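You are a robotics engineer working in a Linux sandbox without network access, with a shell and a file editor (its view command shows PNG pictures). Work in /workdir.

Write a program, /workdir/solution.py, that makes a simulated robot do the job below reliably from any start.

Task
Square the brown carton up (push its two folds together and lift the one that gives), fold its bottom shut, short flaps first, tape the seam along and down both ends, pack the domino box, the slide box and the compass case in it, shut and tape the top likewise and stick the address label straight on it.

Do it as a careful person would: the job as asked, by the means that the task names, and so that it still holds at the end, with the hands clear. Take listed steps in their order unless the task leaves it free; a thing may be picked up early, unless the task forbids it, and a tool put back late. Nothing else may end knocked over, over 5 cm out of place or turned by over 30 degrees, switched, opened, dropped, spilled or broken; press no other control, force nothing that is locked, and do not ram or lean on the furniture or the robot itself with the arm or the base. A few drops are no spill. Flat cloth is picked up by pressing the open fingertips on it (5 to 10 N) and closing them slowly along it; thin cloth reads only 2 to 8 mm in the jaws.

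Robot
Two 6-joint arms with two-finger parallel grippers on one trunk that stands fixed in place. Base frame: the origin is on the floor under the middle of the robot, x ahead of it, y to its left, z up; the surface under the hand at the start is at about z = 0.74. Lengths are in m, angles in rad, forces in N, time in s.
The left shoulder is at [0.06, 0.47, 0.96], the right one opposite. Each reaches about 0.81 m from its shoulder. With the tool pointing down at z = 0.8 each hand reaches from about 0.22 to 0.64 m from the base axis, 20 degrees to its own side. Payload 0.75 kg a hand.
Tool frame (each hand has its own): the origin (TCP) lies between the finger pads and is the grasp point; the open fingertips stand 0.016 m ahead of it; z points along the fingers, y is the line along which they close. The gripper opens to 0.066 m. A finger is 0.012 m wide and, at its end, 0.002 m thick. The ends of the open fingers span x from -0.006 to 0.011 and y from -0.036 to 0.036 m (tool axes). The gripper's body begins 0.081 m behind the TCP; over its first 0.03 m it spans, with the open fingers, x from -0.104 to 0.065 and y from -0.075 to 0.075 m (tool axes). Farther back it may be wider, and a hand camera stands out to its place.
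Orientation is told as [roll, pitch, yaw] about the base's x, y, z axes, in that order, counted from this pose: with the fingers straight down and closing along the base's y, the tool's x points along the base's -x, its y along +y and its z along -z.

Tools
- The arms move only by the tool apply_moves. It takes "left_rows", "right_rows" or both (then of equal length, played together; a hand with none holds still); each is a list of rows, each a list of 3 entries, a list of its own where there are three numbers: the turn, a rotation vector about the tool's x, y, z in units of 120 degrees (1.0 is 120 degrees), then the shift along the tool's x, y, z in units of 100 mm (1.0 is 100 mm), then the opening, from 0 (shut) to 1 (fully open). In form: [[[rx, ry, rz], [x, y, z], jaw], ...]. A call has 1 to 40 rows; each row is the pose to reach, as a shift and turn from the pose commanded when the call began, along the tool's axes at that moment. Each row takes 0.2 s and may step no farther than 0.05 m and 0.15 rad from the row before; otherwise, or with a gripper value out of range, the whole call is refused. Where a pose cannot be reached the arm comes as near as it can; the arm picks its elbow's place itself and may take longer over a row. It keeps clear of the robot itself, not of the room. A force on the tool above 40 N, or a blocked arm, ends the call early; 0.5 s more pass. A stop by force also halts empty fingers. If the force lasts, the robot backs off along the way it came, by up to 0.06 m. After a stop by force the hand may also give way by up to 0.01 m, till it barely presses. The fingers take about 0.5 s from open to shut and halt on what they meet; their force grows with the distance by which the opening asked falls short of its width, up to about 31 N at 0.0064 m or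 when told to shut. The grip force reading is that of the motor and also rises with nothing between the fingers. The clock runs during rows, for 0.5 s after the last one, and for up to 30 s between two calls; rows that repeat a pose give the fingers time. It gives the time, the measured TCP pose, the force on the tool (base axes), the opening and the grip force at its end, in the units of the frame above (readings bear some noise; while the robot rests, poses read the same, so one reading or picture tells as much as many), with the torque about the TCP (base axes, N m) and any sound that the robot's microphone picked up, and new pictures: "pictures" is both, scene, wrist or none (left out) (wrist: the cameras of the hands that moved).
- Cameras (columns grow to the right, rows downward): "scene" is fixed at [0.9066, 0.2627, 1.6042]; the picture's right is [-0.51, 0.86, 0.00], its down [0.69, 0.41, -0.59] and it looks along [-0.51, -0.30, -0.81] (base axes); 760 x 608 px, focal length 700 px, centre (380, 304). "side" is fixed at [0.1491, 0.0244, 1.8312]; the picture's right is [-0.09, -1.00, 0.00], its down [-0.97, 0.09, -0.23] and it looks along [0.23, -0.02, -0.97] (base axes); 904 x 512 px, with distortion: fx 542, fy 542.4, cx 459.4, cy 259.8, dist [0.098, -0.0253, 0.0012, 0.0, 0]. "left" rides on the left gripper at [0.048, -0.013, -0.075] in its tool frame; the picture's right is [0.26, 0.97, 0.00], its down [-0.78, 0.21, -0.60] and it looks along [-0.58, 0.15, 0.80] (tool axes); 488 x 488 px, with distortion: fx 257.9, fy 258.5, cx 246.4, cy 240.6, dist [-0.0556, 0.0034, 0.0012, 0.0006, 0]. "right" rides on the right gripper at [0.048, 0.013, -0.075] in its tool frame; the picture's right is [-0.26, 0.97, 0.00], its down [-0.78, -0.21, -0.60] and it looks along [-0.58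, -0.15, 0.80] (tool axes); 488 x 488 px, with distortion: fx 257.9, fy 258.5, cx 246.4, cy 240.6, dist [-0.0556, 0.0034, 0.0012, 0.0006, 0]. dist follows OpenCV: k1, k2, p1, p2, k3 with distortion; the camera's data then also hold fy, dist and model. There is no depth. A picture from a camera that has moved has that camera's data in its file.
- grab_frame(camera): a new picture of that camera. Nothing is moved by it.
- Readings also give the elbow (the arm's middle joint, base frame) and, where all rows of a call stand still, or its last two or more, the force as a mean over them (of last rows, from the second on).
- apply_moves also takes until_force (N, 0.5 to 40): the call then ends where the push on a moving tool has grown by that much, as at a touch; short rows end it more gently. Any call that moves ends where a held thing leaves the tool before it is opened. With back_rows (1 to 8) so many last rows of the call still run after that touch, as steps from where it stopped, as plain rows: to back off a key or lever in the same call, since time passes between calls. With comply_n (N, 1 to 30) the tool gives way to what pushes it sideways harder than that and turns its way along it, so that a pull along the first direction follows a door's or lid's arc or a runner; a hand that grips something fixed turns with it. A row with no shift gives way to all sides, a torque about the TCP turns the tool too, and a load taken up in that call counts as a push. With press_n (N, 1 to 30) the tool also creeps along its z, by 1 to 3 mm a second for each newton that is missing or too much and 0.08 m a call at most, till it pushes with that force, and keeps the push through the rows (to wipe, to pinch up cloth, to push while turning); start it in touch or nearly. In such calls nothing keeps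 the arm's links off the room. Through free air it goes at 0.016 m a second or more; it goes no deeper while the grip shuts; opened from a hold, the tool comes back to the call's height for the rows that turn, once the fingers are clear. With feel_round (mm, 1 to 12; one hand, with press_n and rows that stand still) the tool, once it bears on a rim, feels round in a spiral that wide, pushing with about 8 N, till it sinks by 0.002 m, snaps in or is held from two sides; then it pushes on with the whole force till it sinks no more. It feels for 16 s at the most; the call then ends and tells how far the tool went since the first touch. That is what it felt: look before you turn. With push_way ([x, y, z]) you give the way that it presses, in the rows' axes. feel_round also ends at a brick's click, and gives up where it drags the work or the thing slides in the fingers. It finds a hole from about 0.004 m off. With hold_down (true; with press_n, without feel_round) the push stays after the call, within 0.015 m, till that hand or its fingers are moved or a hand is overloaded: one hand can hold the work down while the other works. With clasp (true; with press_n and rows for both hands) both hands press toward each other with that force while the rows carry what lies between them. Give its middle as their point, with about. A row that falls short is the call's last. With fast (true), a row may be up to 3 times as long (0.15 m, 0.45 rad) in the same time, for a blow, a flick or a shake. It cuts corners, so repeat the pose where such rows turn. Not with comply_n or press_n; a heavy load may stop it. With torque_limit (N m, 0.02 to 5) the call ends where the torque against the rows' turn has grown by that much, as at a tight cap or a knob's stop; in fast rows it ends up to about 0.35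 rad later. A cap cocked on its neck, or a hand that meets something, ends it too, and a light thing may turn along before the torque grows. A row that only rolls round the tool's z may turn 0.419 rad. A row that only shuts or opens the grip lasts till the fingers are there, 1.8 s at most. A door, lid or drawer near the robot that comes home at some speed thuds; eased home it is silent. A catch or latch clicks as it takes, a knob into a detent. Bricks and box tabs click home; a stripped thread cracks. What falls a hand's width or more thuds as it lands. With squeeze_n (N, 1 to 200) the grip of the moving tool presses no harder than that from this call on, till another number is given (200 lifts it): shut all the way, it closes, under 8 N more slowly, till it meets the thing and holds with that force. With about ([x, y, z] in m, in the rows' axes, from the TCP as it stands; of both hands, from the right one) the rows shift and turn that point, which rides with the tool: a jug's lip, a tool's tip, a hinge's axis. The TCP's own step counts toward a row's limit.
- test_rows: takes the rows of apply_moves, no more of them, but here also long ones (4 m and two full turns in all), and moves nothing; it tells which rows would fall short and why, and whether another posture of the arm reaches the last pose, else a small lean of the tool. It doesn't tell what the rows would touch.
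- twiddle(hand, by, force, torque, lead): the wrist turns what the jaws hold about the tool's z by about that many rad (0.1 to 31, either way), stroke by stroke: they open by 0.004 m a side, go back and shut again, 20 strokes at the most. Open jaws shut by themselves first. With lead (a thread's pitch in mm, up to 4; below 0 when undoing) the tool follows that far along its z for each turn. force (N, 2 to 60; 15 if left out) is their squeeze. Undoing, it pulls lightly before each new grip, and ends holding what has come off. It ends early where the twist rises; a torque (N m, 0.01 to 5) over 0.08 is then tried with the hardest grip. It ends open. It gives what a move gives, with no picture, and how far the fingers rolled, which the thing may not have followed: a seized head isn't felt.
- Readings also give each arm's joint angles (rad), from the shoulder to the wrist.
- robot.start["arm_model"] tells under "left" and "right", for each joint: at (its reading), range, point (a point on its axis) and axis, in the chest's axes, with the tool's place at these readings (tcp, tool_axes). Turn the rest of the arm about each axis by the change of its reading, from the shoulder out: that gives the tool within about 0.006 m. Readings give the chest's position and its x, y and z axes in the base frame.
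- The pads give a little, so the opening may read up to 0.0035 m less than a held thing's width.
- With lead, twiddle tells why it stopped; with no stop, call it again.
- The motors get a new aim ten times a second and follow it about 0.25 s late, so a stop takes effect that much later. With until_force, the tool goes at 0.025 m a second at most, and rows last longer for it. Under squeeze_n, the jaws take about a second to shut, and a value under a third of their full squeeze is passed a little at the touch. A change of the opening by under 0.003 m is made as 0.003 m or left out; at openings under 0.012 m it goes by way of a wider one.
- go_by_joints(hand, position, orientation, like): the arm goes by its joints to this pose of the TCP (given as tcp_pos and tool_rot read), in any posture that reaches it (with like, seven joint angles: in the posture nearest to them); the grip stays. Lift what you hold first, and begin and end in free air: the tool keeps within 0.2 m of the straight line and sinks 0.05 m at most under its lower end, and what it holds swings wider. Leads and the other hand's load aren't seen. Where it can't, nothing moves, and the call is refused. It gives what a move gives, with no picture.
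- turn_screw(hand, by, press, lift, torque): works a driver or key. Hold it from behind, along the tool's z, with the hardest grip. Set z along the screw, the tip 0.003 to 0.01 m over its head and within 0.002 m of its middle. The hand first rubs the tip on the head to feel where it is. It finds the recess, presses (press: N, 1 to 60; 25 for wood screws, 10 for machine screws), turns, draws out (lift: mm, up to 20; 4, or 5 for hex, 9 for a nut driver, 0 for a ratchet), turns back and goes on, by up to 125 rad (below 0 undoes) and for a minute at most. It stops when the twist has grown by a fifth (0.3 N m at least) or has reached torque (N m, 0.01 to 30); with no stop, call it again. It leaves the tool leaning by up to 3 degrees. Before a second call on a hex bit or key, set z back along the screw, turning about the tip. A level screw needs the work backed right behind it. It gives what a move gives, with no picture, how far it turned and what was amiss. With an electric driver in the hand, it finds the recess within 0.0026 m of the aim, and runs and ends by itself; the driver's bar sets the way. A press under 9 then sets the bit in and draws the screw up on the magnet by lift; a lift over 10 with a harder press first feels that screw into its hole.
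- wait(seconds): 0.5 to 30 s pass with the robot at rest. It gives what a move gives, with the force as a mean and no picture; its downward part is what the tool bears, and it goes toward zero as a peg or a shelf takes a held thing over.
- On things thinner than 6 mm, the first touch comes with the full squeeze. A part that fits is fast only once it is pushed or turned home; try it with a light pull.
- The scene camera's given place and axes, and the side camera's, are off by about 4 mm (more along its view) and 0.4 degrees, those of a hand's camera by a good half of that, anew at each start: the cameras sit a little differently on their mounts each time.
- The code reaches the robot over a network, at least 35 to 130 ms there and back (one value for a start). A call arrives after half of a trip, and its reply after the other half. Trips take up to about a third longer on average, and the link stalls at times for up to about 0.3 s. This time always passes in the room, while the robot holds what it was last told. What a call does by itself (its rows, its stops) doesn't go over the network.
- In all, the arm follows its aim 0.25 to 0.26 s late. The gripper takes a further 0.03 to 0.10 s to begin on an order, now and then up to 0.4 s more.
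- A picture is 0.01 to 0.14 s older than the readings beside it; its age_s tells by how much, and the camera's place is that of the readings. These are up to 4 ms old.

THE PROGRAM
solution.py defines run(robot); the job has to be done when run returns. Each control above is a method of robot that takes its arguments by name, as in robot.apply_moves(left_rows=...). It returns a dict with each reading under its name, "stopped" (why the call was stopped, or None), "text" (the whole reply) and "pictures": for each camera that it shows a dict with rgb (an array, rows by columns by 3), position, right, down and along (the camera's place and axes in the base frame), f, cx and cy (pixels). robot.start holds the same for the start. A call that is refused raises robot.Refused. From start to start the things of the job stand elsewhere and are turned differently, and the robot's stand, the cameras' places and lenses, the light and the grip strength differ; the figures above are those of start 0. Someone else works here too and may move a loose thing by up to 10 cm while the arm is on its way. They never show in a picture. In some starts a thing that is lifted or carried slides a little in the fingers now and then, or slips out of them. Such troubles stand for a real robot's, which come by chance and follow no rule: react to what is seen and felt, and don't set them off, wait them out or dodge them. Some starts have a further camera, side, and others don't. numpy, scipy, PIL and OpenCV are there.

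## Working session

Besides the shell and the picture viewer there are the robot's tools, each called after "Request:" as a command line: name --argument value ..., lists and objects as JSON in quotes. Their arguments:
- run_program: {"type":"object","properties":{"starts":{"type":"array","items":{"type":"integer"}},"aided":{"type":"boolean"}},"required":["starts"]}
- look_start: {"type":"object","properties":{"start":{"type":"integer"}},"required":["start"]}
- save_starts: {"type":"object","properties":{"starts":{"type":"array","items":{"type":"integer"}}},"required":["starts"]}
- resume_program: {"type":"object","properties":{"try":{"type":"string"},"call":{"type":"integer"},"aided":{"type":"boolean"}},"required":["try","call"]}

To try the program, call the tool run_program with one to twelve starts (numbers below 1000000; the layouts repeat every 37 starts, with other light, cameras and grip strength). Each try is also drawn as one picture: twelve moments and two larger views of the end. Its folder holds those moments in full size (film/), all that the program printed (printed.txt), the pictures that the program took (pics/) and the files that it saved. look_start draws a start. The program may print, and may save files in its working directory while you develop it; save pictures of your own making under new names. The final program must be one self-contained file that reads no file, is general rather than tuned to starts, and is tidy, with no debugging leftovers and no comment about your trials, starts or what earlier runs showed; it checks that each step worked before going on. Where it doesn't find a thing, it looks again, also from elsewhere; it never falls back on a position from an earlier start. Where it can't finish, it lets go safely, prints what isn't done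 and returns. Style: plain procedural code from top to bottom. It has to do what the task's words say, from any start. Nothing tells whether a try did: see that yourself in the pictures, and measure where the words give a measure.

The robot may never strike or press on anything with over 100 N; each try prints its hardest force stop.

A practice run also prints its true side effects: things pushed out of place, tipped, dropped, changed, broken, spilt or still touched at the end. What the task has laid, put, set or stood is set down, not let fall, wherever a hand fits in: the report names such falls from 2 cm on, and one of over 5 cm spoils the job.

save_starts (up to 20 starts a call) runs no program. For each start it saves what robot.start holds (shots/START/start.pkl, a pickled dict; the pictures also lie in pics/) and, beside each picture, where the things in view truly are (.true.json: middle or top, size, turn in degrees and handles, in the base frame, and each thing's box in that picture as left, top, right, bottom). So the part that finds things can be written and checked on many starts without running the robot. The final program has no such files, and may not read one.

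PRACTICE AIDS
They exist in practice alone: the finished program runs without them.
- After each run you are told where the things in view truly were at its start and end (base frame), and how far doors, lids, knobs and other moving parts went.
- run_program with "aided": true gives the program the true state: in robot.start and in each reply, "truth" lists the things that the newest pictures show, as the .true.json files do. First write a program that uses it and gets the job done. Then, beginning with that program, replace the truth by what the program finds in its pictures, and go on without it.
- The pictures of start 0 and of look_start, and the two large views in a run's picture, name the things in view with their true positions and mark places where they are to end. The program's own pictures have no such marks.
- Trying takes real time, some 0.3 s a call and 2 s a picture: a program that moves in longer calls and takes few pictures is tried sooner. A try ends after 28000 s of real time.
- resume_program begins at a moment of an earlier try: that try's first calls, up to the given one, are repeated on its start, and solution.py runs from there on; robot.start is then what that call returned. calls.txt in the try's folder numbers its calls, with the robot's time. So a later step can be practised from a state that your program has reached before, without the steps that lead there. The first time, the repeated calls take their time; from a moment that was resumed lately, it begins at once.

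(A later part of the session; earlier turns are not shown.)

```bash
cd /workdir/dev; cat p1_base.py p3_plan.py p4_start.py
```

```text
"""Set up, pack, tape and label the brown carton."""
import cv2
import numpy as np
from scipy.ndimage import map_coordinates
from scipy.sparse.csgraph import dijkstra
from scipy.spatial import ConvexHull
from scipy.spatial.distance import cdist
from scipy.spatial.transform import Rotation

TABLE = 0.74
X, Y, Z = np.eye(3)
DOWN = np.diag([-1.0, 1.0, -1.0])
HANDS = ('left', 'right')
SIGN = {'left': -1.0, 'right': 1.0}
FULL = 200

# What the program knows: commands, calibration and where things are.
S = {'cmd': {}, 'aim': {}, 'way': {}, 'force': {}, 'jaw': {}, 'cal': {}, 'gain': {}, 'mount': {}, 'things': {}, 'load': {},
     'point': {}, 'weight': {}, 'place': {}, 'held': {}, 'rest': {}, 'done': [], 'guesses': []}
LINK = {}


class Failed(Exception):
    """A step that can't be finished."""


def check(condition, complaint):
    if not condition:
        raise Failed(complaint)


# ---------------------------------------------------------------- geometry

def unit(v):
    v = np.asarray(v, float)
    return v / np.linalg.norm(v)


def turn(vector):
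    return cv2.Rodrigues(np.asarray(vector, float))[0]


def rot(axis, degrees):
    return turn(unit(axis) * np.radians(degrees))


def pose(p=(0, 0, 0), R=np.eye(3)):
    T = np.eye(4)
    T[:3, :3] = R
    T[:3, 3] = p
    return T


def small(x):
    """Pose from a shift and a rotation vector."""
    return pose(x[:3], turn(x[3:6]))


def planar(x, y, yaw, z=TABLE):
    return pose([x, y, z], turn([0, 0, yaw]))


def yaw_of(T):
    return np.arctan2(T[1, 0], T[0, 0])


def wrap(angle):
    return (angle + np.pi) % (2 * np.pi) - np.pi


def inv(T):
    return pose(-T[:3, :3].T @ T[:3, 3], T[:3, :3].T)


def apply(T, points):
    return np.asarray(points, float) @ T[:3, :3].T + T[:3, 3]


def shifted(T, d):
    return pose(T[:3, 3] + d, T[:3, :3])


def frame(z, y):
    """Axes with the given z, and y as near as can be to the given one."""
    z = unit(z)
    y = unit(np.asarray(y, float) - z * np.dot(y, z))
    return np.column_stack([np.cross(y, z), y, z])


def tip(p, R):
    """Tool pose that puts the middle between the fingertips at p."""
    return pose(np.asarray(p, float) - R @ [0.002, 0, 0.016], R)


def lattice(xs, ys, z, count=24):
    return np.stack(np.meshgrid(np.linspace(*xs, count), np.linspace(*ys, count), [z]), -1).reshape(-1, 3)


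def rotvec(R):
    return Rotation.from_matrix(R).as_rotvec()


def between(A, B, t):
    R = A[:3, :3] @ turn(t * rotvec(A[:3, :3].T @ B[:3, :3]))
    return pose(A[:3, 3] + t * (B[:3, 3] - A[:3, 3]), R)


def gap(A, B):
    cos = (np.trace(A[:3, :3].T @ B[:3, :3]) - 1) / 2
    return np.linalg.norm(A[:3, 3] - B[:3, 3]), np.arccos(np.clip(cos, -1, 1))


# -------------------------------------------------------------- kinematics

LIMITS = np.array([[-3.054, 3.054], [-1.815, 1.222], [0.035, 3.107],
                   [-3.054, 3.054], [-1.833, 2.199], [-3.054, 3.054]])
LINKS = np.array([[0, 0, 0], [0, 0, 0], [0.0595, 0, 0.3], [0, 0, 0.2], [0, 0, 0.1], [0, 0, 0.1997]])
STIFFNESS = np.array([70, 270, 240, 80, 120, 6.0])
FRICTION = np.array([0.0016, 0.0130, 0.0068, 0.002, 0.002, 0.002])
# An arm's calibration: joint offsets (6), base pose (6), camera mount (6).
ARM_PRIOR = np.r_[np.radians([1, 1, 1, 3, 3, 3]), [0.007] * 3, np.radians([0.8, 0.8, 0.01]),
                  [0.002] * 3, np.radians([0.25] * 3)]
NOMINAL = np.zeros(18)


def shoulder(hand, cal):
    return shifted(small(cal[6:12]), [0.06, -0.47 * SIGN[hand], 0.96])


def chain(hand, q, cal=None):
    """Frames of the six links; the last is the tool's."""
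    cal = S['cal'][hand] if cal is None else cal
    T, frames = shoulder(hand, cal), []
    for j, angle in enumerate(q + cal[:6]):
        T = T @ pose(LINKS[j], turn(angle * (Y if j in (1, 2, 4) else SIGN[hand] * Z)))
        frames.append(T)
    return frames


def fk(hand, q, cal=None):
    return chain(hand, q, cal)[-1]


def postures(hand, T, cal=None):
    """Joint readings for a tool pose: none, or one for each way the wrist can bend."""
    cal = S['cal'][hand] if cal is None else cal
    s, T = SIGN[hand], inv(shoulder(hand, cal)) @ T
    w = T[:3, 3] - LINKS[5, 2] * T[:3, 2]
    upper, lower, crank = np.hypot(0.3, 0.0595), 0.3, np.arctan2(0.0595, 0.3)
    cos = (w @ w - upper ** 2 - lower ** 2) / (2 * upper * lower)
    if abs(cos) > 1:
        return []
    waist, bend = np.arctan2(w[1], w[0]), np.arccos(cos)
    lift = np.arctan2(np.hypot(w[0], w[1]), w[2]) - np.arctan2(lower * np.sin(bend), upper + lower * cos) - crank
    M = (turn(waist * Z) @ turn((lift + bend + crank) * Y)).T @ T[:3, :3]
    pitch = np.arccos(np.clip(M[2, 2], -1, 1))
    return [wrap(np.array([s * waist, lift, bend + crank, s * np.arctan2(k * M[1, 2], k * M[0, 2]), k * pitch,
                           s * np.arctan2(k * M[2, 1], -k * M[2, 0])]) - cal[:6]) for k in (1, -1)]


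def margin(q):
    """How far the joints are from their ends and from a stretched elbow."""
    return min(np.min(q - LIMITS[:, 0]), np.min(LIMITS[:, 1] - q), q[2] - 0.36)


def nearest(hand, T, like, cal=None):
    found = [q for q in postures(hand, T, cal) if margin(q) > 0.02]
    return min(found, key=lambda q: np.abs(q - like).sum()) if found else None


def sag(hand, q):
    """How far gravity pulls the joints from their command."""
    F = chain(hand, q, NOMINAL)
    masses = [(1, 0.8, apply(F[1], [0.04, 0, 0.2])), (2, 0.32, apply(F[2], [0, 0, 0.1])),
              (2, 0.41, apply(F[3], [0, 0, 0.05])), (2, 0.7, apply(F[4], [0, 0, 0.1]))]
    out = np.zeros(6)
    for j in (1, 2):
        out[j] = 0.0026 * sum(F[j][:3, 1] @ np.cross(c - F[j][:3, 3], -9.81 * m * Z) for k, m, c in masses if k >= j)
    return out


def lead(hand, q, force):
    """How far the command has to lie ahead of the joints to bear the load and to push with this force."""
    F = chain(hand, q)
    middle, weight = S['weight'].get(hand, (np.zeros(3), 0))
    points = apply(F[5], [S['point'].get(hand, [0, 0, 0.016]), middle])
    axes = [T[:3, 1] if j in (1, 2, 4) else SIGN[hand] * T[:3, 2] for j, T in enumerate(F)]
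    return np.array([axis @ np.cross(points - T[:3, 3], [force, weight * Z]).sum(0) for axis, T in zip(axes, F)]) / STIFFNESS


def read_pose(hand, reply):
    return pose(reply[hand + '_tcp_pos'], Rotation.from_euler('xyz', reply[hand + '_tool_rot']).as_matrix() @ DOWN)


def joints(hand):
    """The joint readings, refined by the finer reading of the tool's place."""
    q = np.delete(LINK['last'][hand + '_joint angles'], 2)
    fine = min(postures(hand, read_pose(hand, LINK['last']), NOMINAL) or [q], key=lambda p: np.abs(p - q).sum())
    return fine if np.abs(fine - q).max() < 0.01 else q


def tool(hand):
    """Where the tool truly is."""
    return fk(hand, joints(hand))


def aimed(hand):
    """Where the tool was last sent."""
    return fk(hand, S['aim'][hand])


def width(hand):
    return LINK['last'][hand + '_width']


# ------------------------------------------------------------------ motion

def call(name, **args):
    try:
        reply = getattr(LINK['robot'], name)(**args)
    except LINK['robot'].Refused as refusal:
        raise Failed('a move was refused: %s' % refusal)
    if name != 'grab_frame':
        LINK['last'] = reply
        LINK['sounds'] = LINK.get('sounds', '') + ''.join(line for line in reply['text'].splitlines() if line.startswith('heard'))
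    after_call(name, reply)  # DEV
    return reply


def listen():
    """What the microphone has picked up since it was last asked."""
    return LINK.pop('sounds', '')


def resync(hand, q=None):
    """Give the arm a command that is known exactly: this posture, or to stay where it is."""
    q = joints(hand) if q is None else q
    T = fk(hand, q - sag(hand, q), NOMINAL)
    call('go_by_joints', hand=hand, position=T[:3, 3].tolist(), like=np.insert(q, 2, 0).tolist(),
         orientation=Rotation.from_matrix(T[:3, :3] @ DOWN).as_euler('xyz').tolist())
    S['cmd'][hand], S['aim'][hand], S['way'][hand], S['force'][hand] = T, q, np.zeros(6), np.zeros(3)


def follow(hand, poses, start=None):
    """Joint path through the poses, or None if the arm can't follow them."""
    q, path = S['aim'][hand] if start is None else start, []
    for T in poses:
        new = nearest(hand, T, q)
        if new is None or np.abs(new - q).max() > 0.9:
            return None
        q = new
        path.append(q)
    return path


def subdivide(ways, step, angle, rows=1):
    """Cut the hands' way points into common small steps."""
    out = {hand: [] for hand in ways}
    for k in range(max(len(way) for way in ways.values()) - 1):
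        legs = {hand: (way[min(k, len(way) - 1)], way[min(k + 1, len(way) - 1)]) for hand, way in ways.items()}
        sizes = [gap(*leg) for leg in legs.values()]
        n = int(max(rows, *(np.ceil(max(d / step, a / angle) - 1e-6) for d, a in sizes)))
        for hand, leg in legs.items():
            out[hand] += [between(*leg, (i + 1) / n) for i in range(n)]
    return out


def play(paths, jaws=None, rest=0, forces=None, **options):
    """Run joint paths, one row for each point, making up for sag and friction and adding the forces to push with."""
    S['jaw'].update(jaws or {})
    poses = {}
    for hand, path in paths.items():
        poses[hand], q, way = [S['cmd'][hand]], S['aim'][hand], S['way'][hand]
        before = S['force'][hand]
        S['force'][hand] = np.asarray((forces or {}).get(hand, before), float)
        ahead = q + lead(hand, q, before)
        for k, q in enumerate(path):
            behind, ahead = ahead, q + lead(hand, q, before + (S['force'][hand] - before) * (k + 1) / len(path))
            way = np.clip(way + (ahead - behind) / 0.002, -1, 1)
            poses[hand].append(fk(hand, np.clip(ahead - sag(hand, q) + way * FRICTION, *(LIMITS + [0.021, -0.021]).T), NOMINAL))
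        poses[hand] += poses[hand][-1:] * rest
        S['aim'][hand], S['way'][hand] = q, way
    poses = subdivide(poses, 0.048, 0.145)
    for i in range(0, len(next(iter(poses.values()))), 40):
        args = {}
        for hand in paths:
            steps = [inv(S['cmd'][hand]) @ T for T in poses[hand][i:i + 40]]
            args[hand + '_rows'] = [[(rotvec(D[:3, :3]) / np.radians(120)).tolist(), (10 * D[:3, 3]).tolist(), S['jaw'][hand]]
                                    for D in steps]
            S['cmd'][hand] = poses[hand][i:i + 40][-1]
        reply = call('apply_moves', **args, **options)
        if reply['stopped'] or 'out of reach' in reply['text']:
            for hand in paths:
                resync(hand)
            raise Failed(reply['stopped'] or 'an arm does not reach')


def move(left=None, right=None, jaws=None, step=0.03, angle=0.11, rest=0, forces=None, rows=1):
    """Move the hands in straight lines through one pose or a list of poses each."""
    goals = {'left': left, 'right': right}
    ways = {}
    for hand in HANDS:
        if goals[hand] is not None or hand in (jaws or {}) or hand in (forces or {}):
            goal = aimed(hand) if goals[hand] is None else goals[hand]
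            ways[hand] = [aimed(hand)] + (goal if isinstance(goal, list) else [goal])
    paths = {hand: follow(hand, poses) for hand, poses in subdivide(ways, step, angle, rows).items()}
    check(None not in paths.values(), 'an arm does not reach')
    play(paths, jaws, rest, forces)


def swing(goals, jaws=None, speed=1.0):
    """Move by joints, through one posture or a list of postures for each hand."""
    ways = {hand: [S['aim'][hand]] + (goal if isinstance(goal, list) else [goal]) for hand, goal in goals.items()}
    paths = {hand: [] for hand in goals}
    for k in range(max(len(way) for way in ways.values()) - 1):
        legs = {hand: (way[min(k, len(way) - 1)], way[min(k + 1, len(way) - 1)]) for hand, way in ways.items()}
        n = 1
        for hand, (a, b) in legs.items():
            poses = [fk(hand, a + t * (b - a)) for t in np.linspace(0, 1, 9)]
            d, r = 8 * np.max([gap(A, B) for A, B in zip(poses, poses[1:])], 0)
            n = max(n, int(np.ceil(max(d / 0.033, r / 0.115, np.abs(b - a).max() / 0.2) / speed)))
        for hand, (a, b) in legs.items():
            paths[hand] += [a + (i + 1) / n * (b - a) for i in range(n)]
    play(paths, jaws)


def grip(rest=3, **jaws):
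    move(jaws=jaws, rest=rest)


def squeeze(hand, force, rest=6):
    """Shut the fingers, with no more than this force."""
    play({hand: [S['aim'][hand]]}, {hand: 0}, rest, squeeze_n=force)


def release(hand, jaw):
    """Open the fingers, and only then give them their full force back."""
    grip(**{hand: jaw})
    play({hand: [S['aim'][hand]]}, squeeze_n=FULL)



# ---------------------------------------------------------------- planning

TABLE_TOP = pose([0.7, 0, TABLE - 0.1]), np.array([0.6, 1.2, 0.1])
PLATFORM = pose([0, 0, 0.73]), np.array([0.175, 0.7, 0.1])


def obstacles(skip=()):
    """Poses and half sizes of the blocks that the arms keep off."""
    blocks = [] if 'table' in skip else [TABLE_TOP, PLATFORM]
    for name, (poses, halves) in S['things'].items():
        if name not in skip:
            blocks += zip(poses, halves)
    return np.array([T for T, _ in blocks]), np.array([half for _, half in blocks])


def distances(centres, radii, blocks):
    poses, halves = blocks
    d = np.abs(np.einsum('nbi,bij->nbj', centres[:, None] - poses[:, :3, 3], poses[:, :3, :3])) - halves
    return np.linalg.norm(np.maximum(d, 0), axis=2) + np.minimum(d.max(2), 0) - radii[:, None]


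def loaded_balls(hand, q, jaw=None):
    centres, radii = arm_balls(hand, q, 0.066 * (S['jaw'][hand] if jaw is None else jaw))
    if hand in S['load']:
        load = S['load'][hand]
        return np.vstack([centres, apply(fk(hand, q), load[:, :3])]), np.r_[radii, load[:, 3]]
    return centres, radii


def clearance(hand, q, blocks, jaw=None, other=None, first=0):
    """Least distance of an arm, from its ball number `first` on, to the blocks, the other arm's balls and the robot's body.

    The robot keeps off its body by its own reckoning, so that is where the calibration is left out."""
    centres, radii = loaded_balls(hand, q, jaw)
    told = apply(fk(hand, q, NOMINAL) @ inv(fk(hand, q)), centres[:30])
    base = cdist(told, [[0.06, -0.47 * SIGN[hand], z] for z in (0.86, 0.96)]) - radii[:30, None] - [0.09, 0.055]
    platform = distances(told, radii[:30] + 0.014, [part[None] for part in PLATFORM])
    least = min(base.min(), platform.min(), distances(centres[first:], radii[first:], blocks).min())
    if other is not None:
        least = min(least, np.min(cdist(centres, other[0]) - radii[:, None] - other[1]) - 0.005)
    return least


def other_arm(hand):
    other = HANDS[hand == 'left']
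    return loaded_balls(other, S['aim'][other])


def travel(hand, goal, jaw=None, room=0.02, skip=()):
    """Bring an arm to a posture on a way that is clear of everything known."""
    start, blocks, other = S['aim'][hand], obstacles(skip), other_arm(hand)
    jaw = None if hand in S['load'] else jaw
    wide = max(S['jaw'][hand], jaw or 0)
    nodes = [start, goal]
    ends = [clearance(hand, q, blocks, wide, other) for q in nodes]
    for q in (start, goal):
        T = fk(hand, q)
        for way in (Z, -T[:3, 2], unit(Z - X), unit(Z - SIGN[hand] * Y)):
            nodes += [nearest(hand, shifted(T, d * way), q) for d in (0.04, 0.09, 0.16)]
    rng = np.random.default_rng(0)
    for t in rng.random(40):
        nodes.append(np.r_[rng.uniform([-0.2, -0.7, 0.7], [1.1, 0.3, 1.9]), (start + t * (goal - start))[3:]])
    nodes = np.array(nodes[:2] + [q for q in nodes[2:] if q is not None and clearance(hand, q, blocks, wide, other) > room])

    def free(a, b):
        count = int(np.max(np.abs(b - a) * [40, 40, 35, 15, 18, 10])) + 2
        for t in np.linspace(0, 1, count + 1)[1:-1]:
            q = a + t * (b - a)
            need = min(room, *(end - 0.002 + max(0.05, -3 * end) * np.abs(q - node).max() for end, node in zip(ends, nodes)))
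            if clearance(hand, q, blocks, wide, other) < need:
                return False
        return True

    cost, checked = cdist(*[nodes * [2, 2, 2, 1, 1, 0.5]] * 2) + 0.1, set()
    while True:
        lengths, before = dijkstra(cost, indices=0, return_predecessors=True)
        if np.isinf(lengths[1]):
            raise Failed('no clear way for the %s arm' % hand)
        way = [1]
        while way[0] != 0:
            way.insert(0, before[way[0]])
        for leg in zip(way, way[1:]):
            if leg not in checked and not free(*nodes[list(leg)]):
                cost[leg] = 0
                break
            checked.add(leg)
        else:
            break
    swing({hand: list(nodes[way[1:]])}, None if jaw is None else {hand: jaw})
    if np.abs(joints(hand) - goal).max() > 0.3:
        log('POSTURE', joints(hand), goal)  # DEV
        resync(hand, goal)


def park(*hands):
    for hand in hands or HANDS:
        travel(hand, np.array([0.15, -0.35, 1.65, 0, 1.6, 0.15]), 1)


def camera_on(hand, eye, target, up):
    """Tool pose that lets the hand's camera look from eye at target, seen above the fingers."""
    camera = pose(eye, frame(np.asarray(target) - eye, -np.asarray(up, float)) @ rot(X, -14))
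    return camera @ inv(S['mount'][hand])


def settle(within=0.0015, tries=3, **goals):
    """Correct the commands until the hands truly are at these poses, but don't press them far down on anything."""
    for _ in range(tries):
        fixes = {}
        for hand, T in goals.items():
            error = T[:3, 3] - tool(hand)[:3, 3]
            check(error[2] > -0.01, 'a hand has come down on something')
            error[2] = max(error[2], T[2, 3] - 0.004 - aimed(hand)[2, 3])
            if np.abs(error).max() > within:
                fixes[hand] = shifted(aimed(hand), np.clip(error, -0.01, 0.01))
        if fixes:
            move(**fixes)


def rate(hand, poses, blocks, jaw, other=None, first=0):
    """The best joint path through the poses, with a mark for its room to the joints' ends and to the blocks."""
    best = (-np.inf, None)
    poses = poses[:1] + subdivide({hand: poses}, 0.08, 0.3)[hand]
    for start in postures(hand, poses[0]):
        path = follow(hand, poses, start)
        if path is not None:
            joint_room = min(0.4, *(min(margin(q), abs(q[4]) - 0.1) for q in path))
            room = min(0.4, *(20 * clearance(hand, q, blocks, jaw, other, first) for q in path))
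            effort = 0.02 * np.abs(path[0] - S['aim'][hand]).max() + 0.15 * (start[4] < 0)
            best = max(best, (min(joint_room, room) + 0.1 * (joint_room + room) - effort, path), key=lambda b: b[0])
    return best


def choose(hand, paths, blocks, jaw, other=None, first=0):
    """The best of some paths: its mark, its joint path and the path itself."""
    options = [(*rate(hand, path, blocks, jaw, other, first), path) for path in paths]
    return max(options, key=lambda option: option[0], default=(-np.inf, None, None))


def enter(hand, paths, blocks, jaw, room=0.01, first=0):
    """Choose a path and travel to its start."""
    mark, q, path = choose(hand, paths, blocks, jaw, other_arm(hand), first)
    log('  enter', hand, sys._getframe(1).f_code.co_qualname.split('.')[0], round(mark, 2), [p is path for p in paths + [None]].index(True))  # DEV
    check(q is not None, 'the %s arm does not reach' % hand)
    travel(hand, q[0], jaw, room)
    return path


def watch(target, hands=HANDS, distance=0.36):
    """Bring the hands' cameras to where they see the target from their own sides."""
    for hand in hands:
        blocks, other, options = obstacles(), other_arm(hand), []
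        for side in (55, 75, 95):
            for height in (35, 50):
                way = rot(Z, SIGN[hand] * side) @ rot(Y, height) @ -X
                for up in (-Z, unit(-Z - X), -X):
                    T = camera_on(hand, target + distance * way, target, up)
                    options.append(rate(hand, [T], blocks, 1, other))
        path = max(options, key=lambda option: option[0])[1]
        check(path is not None, 'the %s camera can not be brought to look' % hand)
        travel(hand, path[0], 1)


# ----------------------------------------------------------- getting ready

def begin(robot):
    LINK.update(robot=robot, last=robot.start)
    for name, picture in robot.start['pictures'].items():
        if name not in LINK.get('without', ()):  # DEV
            S['cal'][name] = np.zeros(18 if name in HANDS else 6)
    for hand in HANDS:
        S['mount'][hand] = view(hand, robot.start['pictures'][hand])['told']
        S['jaw'][hand] = 1.0
        resync(hand)
    S['things']['board'] = ([pose([0.74, 0, 0.84], rot(Y, 30))], [np.array([0.07, 0.4, 0.2])])
    S['things']['unknown'] = ([pose([0.5, 0, TABLE])], [np.array([0.3, 0.7, 0.08])])


def survey_postures(hand, target, count):
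    """Postures that show the target to the hand's camera and differ as much as can be."""
    rng, blocks, other, found = np.random.default_rng(1), obstacles(), other_arm(hand), []
    for _ in range(20000):
        eye = target + rng.uniform([-0.2, -0.22, 0.17], [0.12, 0.22, 0.36])
        T = camera_on(hand, eye, target + rng.uniform(-0.05, 0.05, 3) * [1, 1, 0], rng.normal(size=3))
        found += [q for q in postures(hand, T) if margin(q) > 0.2 and q[4] > 0.35 and abs(q[3]) < 1.7
                  and clearance(hand, q, blocks, 1, other) > 0.025]
        if len(found) >= 150:
            break
    check(len(found) > count, 'the %s camera can not be brought to the carton' % hand)
    spaced = np.array(found) / np.std(found, 0)
    chosen = [0]
    while len(chosen) < count:
        chosen.append(cdist(spaced, spaced[chosen]).min(1).argmax())
    return sorted((found[k] for k in chosen), key=lambda q: q[5] + q[3])


def sight_flat_carton():
    """The fixed cameras' pictures of the flat carton, its place, and points on its face."""
    fixed = look(*fixed_cameras())
    *place, match = find_flat_carton(fixed)
    if match < 0.3:
        watch(np.array([0.42, 0, TABLE]), distance=0.42)
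        *place, match = find_flat_carton(fixed + look(*HANDS))
        park()
    log('flat', np.array(place), match)  # DEV
    check(match > 0.15, 'the flat carton is not to be seen')
    face = apply(planar(*place), lattice((-0.14, 0.14), (-0.08, 0.08), 0.008))
    for v in fixed:
        balance([v], face, CARD_COLOUR)
    return fixed, np.array(place), face


def learn_arms():
    """Find the flat carton and calibrate both arms and all cameras on it."""
    park()
    fixed, place, _ = sight_flat_carton()
    groups, places, todo = [fixed], [place], list(HANDS)
    while todo:
        own = []
        for q in survey_postures(todo[0], np.r_[places[-1][:2], TABLE], 11):
            travel(todo[0], q)
            own += look(todo[0])
        park(todo[0])
        fixed, place, face = sight_flat_carton()
        if np.all(np.abs(place - places[-1]) < [0.009, 0.009, 0.04]):
            balance(own, face, CARD_COLOUR)
            groups[-1] += own
            todo.pop(0)
        else:
            check(len(groups) < 4, 'the carton does not stay in place')
            groups.append(fixed)
            places.append(place)
    places, spread, counts = calibrate(groups, places, [40, 30, 20, 10, 5, 3, 3])
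    log(places, ' '.join('%d/%d' % tuple(c) for c in counts), *[np.r_[np.degrees(S['cal'][h][:6]), S['cal'][h][6:9] * 1000].round(1) for h in HANDS], sep='\n')  # DEV
    check(counts[:, 0].sum() > 0.5 * counts[:, 1].sum(), 'the cameras do not agree about the carton')
    note_carton(lying(*places[-1], FLAT[0]), FLAT)
    note_offset(places[-1])  # DEV


def find_things():
    views = look(*fixed_cameras(), *HANDS)
    for name in KINDS:
        side = -1 if name in ('tape gun', 'compass case') else 1
        find_thing(name, views, [(np.array([0.42, s * 0.3]), 0.28) for s in (side, -side)])
    del S['things']['unknown']
    S['home'] = S['berth'] = S['place']['tape gun']
    feet = np.vstack([block_corners(*blocks).reshape(-1, 3)[:, :2] for name, blocks in S['things'].items() if name != 'board'])
    S['table'] = feet.min(0), feet.max(0)
    keep('things', pack_views(views))  # DEV


def find_thing(name, views, regions):
    """Look for a thing in these regions (middle, reach); failing that, again from elsewhere."""
    for attempt in range(3):
        for middle, reach in regions:
            T = fit_thing(name, views, middle, reach)
            if T is not None:
                if name in BOXES and name in S['place'] and T[:3, 0] @ S['place'][name][:3, 0] < 0:
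                    T = T @ pose(R=rot(Z, 180))
                note_thing(name, T)
                return T
        check(attempt < 2, 'the %s is not to be seen' % name)
        middle = regions[0][0]
        hand = hand_for(middle)
        park(hand) if attempt else watch(np.r_[middle, TABLE], [hand], 0.3)
        views, regions = look(*fixed_cameras(), hand), [(middle, reach + 0.08) for middle, reach in regions]


def hand_for(point):
    return HANDS[int(point[1] < 0)]


def glance():
    """Note things that have been moved."""
    views = look(*fixed_cameras())
    for name, T in list(S['place'].items()):
        seen = fit_thing(name, views, T[:2, 3], 0.13)
        if seen is not None and gap(seen, T)[0] > 0.012:
            note_thing(name, seen)
            note_moved(name, T)


def note_moved(name, before):
    """Where someone else has put the gun is where it belongs from then on."""
    if name == 'tape gun' and gap(before, S['place'][name])[0] > 0.02:
        S['home'] = S['berth'] = S['place'][name]


def approach(hand, name, plan, jaw):
    """Go to the start of a planned path to a thing and look at it; plan anew where it has been moved."""
    for _ in range(4):
        before = S['place'][name]
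        mark, q, path = plan(before)
        check(mark > -0.02, 'the %s hand has no room to take the %s' % (hand, name))
        travel(hand, q[0], jaw, 0.012)
        views = look(*fixed_cameras(), hand)
        now = find_thing(name, views, [(before[:2, 3], 0.13)])
        note_moved(name, before)
        distance, angle = gap(before, now)
        if distance < 0.012 and angle < 0.12:
            close = sharpen(name, views[-1:], now, 0.005 * (name == 'label'))
            note_thing(name, now if close is None else close)
            return [S['place'][name] @ inv(before) @ T for T in path]
    raise Failed('the %s does not stay in place' % name)
```

```bash
cd /workdir/dev; cat p7_fold.py
```

```text
# --------------------------------------------------- setting the carton up

def fold_jaws(angle):
    """For each hand at the folds of a carton that is open by this angle: the fingers' lean (degrees) and their opening."""
    lean = np.interp(angle, [2, 70, 100, 140], [13, 25, 25, 33])
    return (max(26, angle - 48), 0.0065 * (angle < 20)), (-lean, 0.0043 / np.sin(np.radians(lean)))


def at_folds(F, angle, slid=0.0, spread=0.0):
    """Both tools at the folds of the carton that lay flat at F, slid along itself and opened by an angle (degrees).

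    The carton only gives if it is pushed level with its hinges. So the left hand stands with its rear fingertip on the
    table, the right one with its front fingertip on the carton, and the other two fingertips meet the folds.
    """
    a, u = np.radians(angle), F[:3, 0]
    (left, open_left), (right, open_right) = fold_jaws(angle)

    def finger(x, z, lean, y):
        R = frame(-Z * np.cos(np.radians(lean)) + u * np.sin(np.radians(lean)), -u)
        return pose(apply(F, [x + slid - FOLD, 0, z]) - R @ [0.002, -y, 0.016], R)

    return (finger(-spread - CARD * np.sin(a), 0.0085 * np.sin(np.radians(left)), left, open_left / 2 + 0.002),
            finger(spread + LENGTH + BREADTH * np.cos(a), BREADTH * np.sin(a) + 2 * CARD - 0.0043, right, open_right / 2))


def slide_of(F):
    """How far the carton is pushed along itself while it opens, to stay in the right arm's reach."""
    return max(0.0, F[1, 3] + 0.085)


def hold_wall(wall, roll, along, depth=0.084, skew=0, pitch=0):
    """Tool pose that pinches a wall, by way of the open flap at the end to which its y points."""
    return wall @ tip([along, HEIGHT / 2 + FLAP - depth, 0], rot(X, pitch) @ rot(Z, skew * np.sign(along)) @ frame(-Y, roll * Z))


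def plan_standing():
    """The best way for the right hand to take the open carton by its upper wall and stand it bottom up."""
    square = np.r_[np.pi / 2, S['shape'][1:]]
    before = plates(S['carton'], S['shape'])
    wall = 0 if before[0, 2, 3] > before[2, 2, 3] else 2
    before, after = before[wall], plates(np.eye(4), square)[wall]
    hanging = before @ inv(after)
    goal = min((on_table(planar(*STAND, yaw), 0, square) for yaw in (ALONG, -ALONG)), key=lambda T: gap(T, hanging)[1])
    way = [on_table(between(hanging, goal, t), 0.025, square) for t in np.linspace(0, 1, int(gap(hanging, goal)[1] / 0.25) + 3)]
    paths = [[hold_wall(before, roll, along, *stage) for stage in ((-0.015, -15, 18), (0.04, -8, 6), (0.084, 0, 0))]
             + [hold_wall(T @ after, roll, along) for T in way + [goal]]
             + [hold_wall(goal @ after, roll, along, depth, skew) for depth, skew in ((0.04, -8), (-0.012, -18))]
             for roll in (1, -1) for along in np.array([0.04, 0.06, 0.075]) * -np.sign(before[1, 0])]
    return paths, goal


def push(rows=4, **forces):
    """Change the forces with which the hands press."""
    move(forces=forces, rows=rows)


def slide_flat():
    """Drag the flat carton to its site, under the fingertips of both hands."""
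    goal = S['flat site']

    def prepare():
        start, paths = flat_place(), []
        for hand in HANDS:
            holds_ = [tip([SIGN[hand] * x, 0, 0], rot(Z, swing_) @ frame(rot(Y, SIGN[hand] * lean) @ -Z, roll * Y))
                      for x, lean, swing_ in ((0.12, 0, 0), (0.12, 12, 0), (0.15, 12, 0), (0.155, 20, -30 * SIGN[hand])) for roll in (1, -1)]
            options = [[shifted(F @ H, z * Z) for F, z in ((start, 0.05), (start, 0.007), (goal, 0.007), (goal, 0.05))] for H in holds_]
            paths.append(enter(hand, options, obstacles(['table', 'carton']), 1))
        return paths

    for _ in range(4):
        distance, angle = gap(flat_place(), goal)
        if distance < 0.007 and angle < 0.04:
            return
        paths = meet_carton(prepare, np.zeros(9))
        move(*(path[1] for path in paths), step=0.01)
        push(left=-6 * Z, right=-6 * Z)
        ends = [goal @ inv(flat_place()) @ path[1] for path in paths]
        push(3, **{hand: min(2.5, 150 * gap(path[1], end)[0]) * unit(end[:3, 3] - path[1][:3, 3]) - 6 * Z
                   for hand, path, end in zip(HANDS, paths, ends)})
        move(*ends, step=0.007)
        move(*(shifted(end, 0.06 * Z) for end in ends), forces={hand: np.zeros(3) for hand in HANDS}, step=0.012)
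        note_carton(goal @ inv(flat_place()) @ S['carton'])
        if see_carton(np.zeros(9)) < 0.45:
            find_carton(np.zeros(9))
    raise Failed('the flat carton does not slide')


def opened(F, slid, angle):
    """Pose and shape of the carton that lay flat at F."""
    a = np.radians(angle)
    return lying(*apply(F, [slid + BREADTH / 2 * (np.cos(a) - 1), 0, 0])[:2], yaw_of(F), a), np.r_[a, np.zeros(8)]


def open_folds(F, first, slide):
    """Push the folds together till the carton is square, the harder the flatter it still is. Tells whether it gave."""
    u, start, levels = F[:3, 0], max(first, 28), [T[2, 3] for T in at_folds(F, first)]
    rises = [max(0, tool('left')[2, 3] - levels[0]), aimed('right')[2, 3] - levels[1]]

    def press(angles, force):
        """Gives by how much the fingertips are farther apart than the folds should be."""
        ways = zip(*(at_folds(F, a, slide * np.clip(1.3 * (a - start) / (92 - start), 0, 1)) for a in angles))
        move(*([shifted(T, rise * Z) for T in way] for way, rise in zip(ways, rises)),
             {hand: opening / 0.066 for hand, (_, opening) in zip(HANDS, fold_jaws(angles[-1]))},
             step=0.008, rows=5 // len(angles), forces={'left': force * u - 3 * Z * (angles[-1] < 20), 'right': -force * u})
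        tips = [apply(tool(hand), [0.002, -width(hand) / 2, 0.016]) for hand in HANDS]
        slack = np.linalg.norm(tips[1] - tips[0]) - 0.002 - np.abs(LENGTH + BREADTH * np.exp(1j * np.radians(angles[-1])))
        log('  folds', angles[-1], force, *[np.round(1000 * apply(inv(F), t), 1)[::2] for t in tips], 'slack %.1f' % (1000 * slack), np.round(rises, 4))  # DEV
        peek()  # DEV
        return slack

    for _ in range(4):
        press([first], 3)
        if tool('right')[2, 3] - levels[1] < 0.001:
            break
        rises[1] -= 0.0015
    if first < 12 and press([first], 17) < -0.025:
        return False
    for low, high, force, least in ((0, 12, 17, -0.007), (12, 28, 15, -0.02), (28, 45, 10, -0.03), (45, 65, 7, -1), (65, 92, 5, -1)):
        if first < high:
            slack = press(np.linspace(max(low, first), high, 5)[1:], force)
            if high == 28 and slack > 0.005:
                slack = press([28], 22)
            if high < 50 and not least < slack < 0.005:
                press([(high + first) / 2, first], 8)
                return False
    return True


def square_up():
    """Push the two folds together and lift the right one; then bend the corners past square so that they stay."""
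    for _ in range(6):
        angle = max(2, np.degrees(S['shape'][0]) - 1.5)
        if angle > 70:
            return
        if angle < 6:
            slide_flat()

        def laid():
            return flat_place() @ pose([BREADTH / 2 * (1 - np.cos(S['shape'][0])), 0, 0])

        def prepare():
            return [enter(hand, [[shifted(T, z * Z) for z in (0.06, 0.015, 0)]], obstacles(['table', 'carton']), opening / 0.066, 0.008)
                    for hand, T, (_, opening) in zip(HANDS, at_folds(laid(), angle, 0, 0.008), fold_jaws(angle))]

        paths = meet_carton(prepare, np.r_[3 * (angle > 6), np.zeros(8)])
        F = laid()
        u, slide = F[:3, 0], slide_of(F)
        S['guesses'] = [opened(F, slide / 2, a) for a in (2, 24, 40, 58, 80, 100)]
        for k, step, within in ((1, 0.015, 0.0015), (2, 0.006, 0.0007)):
            move(*(path[k] for path in paths), step=step)
            settle(within, **{hand: path[k] for hand, path in zip(HANDS, paths)})
        gave = open_folds(F, angle, slide)
        push(right=-12 * Z - 3 * u) if gave else push(left=np.zeros(3), right=np.zeros(3))
        move(left=shifted(aimed('left'), 0.02 * Z - 0.025 * u), forces={'left': np.zeros(3)}, step=0.01)
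        move(left=shifted(aimed('left'), 0.15 * Z - 0.07 * u))
        for angles, force in (((98, 104, 110), 11), ((118, 126, 134, 142), 5), ((130, 116, 102), 0)) if gave else ():
            move(right=[at_folds(F, a, slide)[1] for a in angles], step=0.008, forces={'right': -force * (Z + 0.15 * u)})
            peek()  # DEV
        move(right=shifted(aimed('right'), 0.02 * u + 0.05 * Z), step=0.01)
        note_carton(*opened(F, slide * gave, 86 if gave else 2))
        find_carton((12,) + (2,) * 8, S['guesses'])
    raise Failed('the carton does not stay open')


def stand_up():
    """Stand the open carton on the edges of its top flaps."""
    for _ in range(3):
        if S['carton'][2, 2] > 0.9:
            return
        park('left')
        (path,) = meet_carton(lambda: [enter('right', plan_standing()[0], obstacles(['carton']), 0.5, 0.012)])
        goal = plan_standing()[1]
        S['guesses'] = [(S['carton'], S['shape']), (goal, S['shape'])]
        move(right=path[1:3], step=0.012)
        settle(right=path[2])
        grip(right=0)
        move(right=path[3], step=0.01)
        move(right=path[4:-3], step=0.015, angle=0.06)
        move(right=path[-3], step=0.005)
        peek()  # DEV
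        grip(right=0.4)
        move(right=path[-2:], step=0.012)
        note_carton(goal)
        find_carton((8,) + (4,) * 8, S['guesses'][:1])
    raise Failed('the carton does not stand')


# ------------------------------------------------------ shutting the flaps

def own_side(hand):
    """The deck, turned so that its y points to the hand's end."""
    return deck() @ pose(R=rot(Z, 90 + 90 * SIGN[hand]))


def on_short(hand, roll, angle, lean, radius=0.048, x=0.0):
    """Fingertips on the outside of the short flap at the hand's end, side by side across the carton."""
    a, R = np.radians(angle), frame(rot(X, -lean) @ -Z, roll * X)
    normal = np.array([0, np.cos(a), np.sin(a)])
    point = np.array([x, (LENGTH + CARD) / 2 - radius * np.sin(a), radius * np.cos(a) - 1.5 * CARD])
    return own_side(hand) @ tip(point + normal * (CARD / 2 + 0.0055 * abs(normal @ R[:, 0])), R)


def on_long(hand, roll, lean, angle):
    """Closed fingertips on the outside of a long flap: the near one for the right hand, the far one for the left."""
    a, R = np.radians(angle), rot(Z, np.interp(angle, [0, 50], [-15, 0])) @ frame(rot(X, -lean) @ -Z, roll * X)
    point = [(BREADTH + CARD) / 2 - 0.056 * np.sin(a) + 0.005 * np.cos(a), 0.02, 0.056 * np.cos(a) + 0.006 * np.sin(a) - CARD / 2]
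    return own_side(hand) @ tip(point, R)


def forked(hand, radius, leans, widest=90):
    """Ways to pinch a hand's long flap at a radius from its hinge, bend it out and in, ease it back and leave it."""
    first = long_flap(hand)[1]
    stages = [(first, 0.06)] + [(a, radius) for a in (first, *np.linspace(min(first, widest), 56, 4), 25)] + [(25, 0.085)]
    return [[own_side(hand) @ pose([(BREADTH + CARD) / 2, 0, -CARD / 2], rot(Y, -a)) @ tip([0, 0.078, r], frame(rot(X, -lean) @ -Z, roll * X))
             for a, r in stages] for lean in leans for roll in (1, -1)]


def long_flap(hand):
    """The plate number of a hand's long flap, and its angle in degrees."""
    flap = upper_flaps()[int(hand == 'left')]
    return flap, np.degrees(S['shape'][flap - 3])


def wall_pinches():
    """Ways for the left hand to pinch the near wall: straight down where it can, else at a slant."""
    wall = pose(plates(S['carton'], S['shape'])[upper_flaps()[0] % 4, :3, 3], deck()[:3, :3] @ np.column_stack([Y, Z, X]))
    for along, skew in ((0.05, 0), (0.08, -20)):
        paths = [[hold_wall(wall, roll, along, depth, skew) for depth in (-0.015, 0.04, 0.084)] for roll in (1, -1)]
        if choose('left', paths, obstacles(['carton']), 0.5)[0] > 0:
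            return paths
    return []


def fold_first_flap():
    """Hold the near wall with the left hand, and square the corners by folding in the right short flap."""
    (pinch,) = meet_carton(lambda: [enter('left', wall_pinches(), obstacles(['carton']), 0.5, 0.012)])
    near, _, right, _ = upper_flaps()
    move(left=pinch[1:], step=0.012)
    settle(left=pinch[2])
    grip(left=0)
    shape = np.r_[np.pi / 2, S['shape'][1:]]
    square = plates(S['carton'], S['shape'])[near % 4] @ inv(plates(np.eye(4), shape)[near % 4])
    goal = planar(*site(), min((ALONG, -ALONG), key=lambda yaw: abs(wrap(yaw - yaw_of(square)))), square[2, 3])
    change = goal @ inv(planar(*square[:2, 3], yaw_of(square), square[2, 3]))
    move(left=[shifted(pinch[2], 0.004 * Z), shifted(change @ pinch[2], 0.004 * Z), change @ pinch[2]], step=0.008, angle=0.05)
    note_carton(change @ square, shape)
    peek()  # DEV
    stages = [(a, 40, 0.055, 0.028) for a in (-38, -10, 5, 25)] + [(45, 42, 0.053, 0.02), (70, 44, 0.05, 0.008)]
    paths = [[on_short('right', roll, *stage) for stage in stages + [(a, 44, 0.045) for a in (90, 110, 120)]] for roll in (1, -1)]
    path = enter('right', paths, around(right, right % 4), 1, 0.012, 14)
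    move(right=path[1:6], step=0.0055)
    move(right=path[6:], jaws={'right': 0.5}, step=0.006)
    peek()  # DEV
    call('wait', seconds=8)
    move(right=path[-2:3:-1] + [shifted(path[4], 0.04 * Z - 0.02 * deck()[:3, 1])], step=0.012)
    set_flaps([right], [75])
    grip(left=0.5)
    move(left=change @ pinch[0], step=0.02)
    peek()  # DEV


def press_long_flap(hand):
    """Push a hand's long flap down, and keep the carton on the table by it."""
    flap, angle = long_flap(hand)
    paths = [[on_long(hand, roll, lean, a) for a in np.linspace(angle - 26, 90, 9)] for lean in (48, 40, 33) for roll in (1, -1)]
    path = enter(hand, paths, around(flap, flap % 4), 0, 0.008, 14)
    move(**{hand: path[1:]}, step=0.006)
    push(**{hand: -15 * Z})
    set_flaps([flap], [90])
    peek()  # DEV


def release_long_flaps():
    call('wait', seconds=10)
    move(*(shifted(aimed(hand), 0.07 * Z - 0.03 * SIGN[hand] * Y) for hand in HANDS), forces={hand: np.zeros(3) for hand in HANDS}, step=0.01)
    set_flaps(upper_flaps()[:2], [53, 53])


def fold_other_flaps():
    """Fold in the left short flap, then the long flaps over both short ones. One hand always holds the carton.

    The right hand pinches the near flap so deep that its inner finger keeps the right short flap down.
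    """
    near, far, right, left = upper_flaps()

    def prepare():
        shorts = [[on_short('left', roll, a, 48, 0.056, -0.018) for a in (-28, 0, 20, 45, 70, 90, 108)] for roll in (1, -1)]
        return [enter('left', shorts, around(left, left % 4), 0, 0.012, 14),
                enter('right', forked('right', -0.002, [40], -5), obstacles(['carton']), 0.4, 0.008)]

    short, fork = meet_carton(prepare, (3,) + (8,) * 8)
    move(right=fork[1], step=0.01)
    grip(right=0)
    move(right=fork[2], step=0.006, angle=0.04)
    way = unit((fork[2] - short[1])[:3, 3] * [1, 1, 0])
    for T, force in zip(short[1:], (3.2, 4.5, 3.6, 1.8, 0, 0)):
        move(left=T, step=0.006, forces={'left': force * way, 'right': -force * way})
    log('  SHORT', *[np.round(1000 * (tool(h) - aimed(h))[:3, 3]) for h in HANDS], width('right')); peek()  # DEV
    check(gap(tool('left'), aimed('left'))[0] < 0.015, 'the left short flap does not fold')
    move(right=fork[3:6], step=0.006, angle=0.05)
    peek()  # DEV
    move(left=[short[-2], shifted(short[-2], 0.06 * Z + 0.06 * deck()[:3, 1])], step=0.012)
    set_flaps([near, right, left], [50, 90, 90])
    see_carton((2,) + (6,) * 8)
    pinch = enter('left', forked('left', 0.035, [52, 58, 64]), obstacles(['carton']), 0.4, 0.008)
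    move(left=pinch[1], step=0.01)
    grip(left=0)
    move(left=pinch[3:6], step=0.006, angle=0.05)
    set_flaps([far], [50])
    peek()  # DEV
    for hand, path, flap in (('right', fork, near), ('left', pinch, far)):
        move(**{hand: path[6]}, step=0.006, angle=0.05)
        grip(**{hand: 0.4})
        peek()  # DEV
        move(**{hand: path[7]}, step=0.01)
        set_flaps([flap], [27])
        see_carton((2,) + (6,) * 8)
        press_long_flap(hand)
    release_long_flaps()


def shut_flaps():
    glance()
    clear_zone(site_zone())
    for _ in range(6):
        near, far, right, left = np.degrees(S['shape'][upper_flaps() - 3])
        check(max(near, far) < 38 or min(right, left) > 70, 'a short flap is not under the long ones')
        if min(near, far) > 42:
            return
        if off_site() and ((right > 45 and near > 10) or not wall_pinches()):
            turn_carton(site(), ALONG)
            continue
        if right < 45 or off_site():
            fold_first_flap()
        elif max(near, far) < 38:
            fold_other_flaps()
        else:
            for hand in HANDS if far > near else HANDS[::-1]:
                see_carton()
                press_long_flap(hand)
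            release_long_flaps()
        find_carton((4,) + (6,) * 8, flaps=True)
    raise Failed('the flaps do not stay folded')
```

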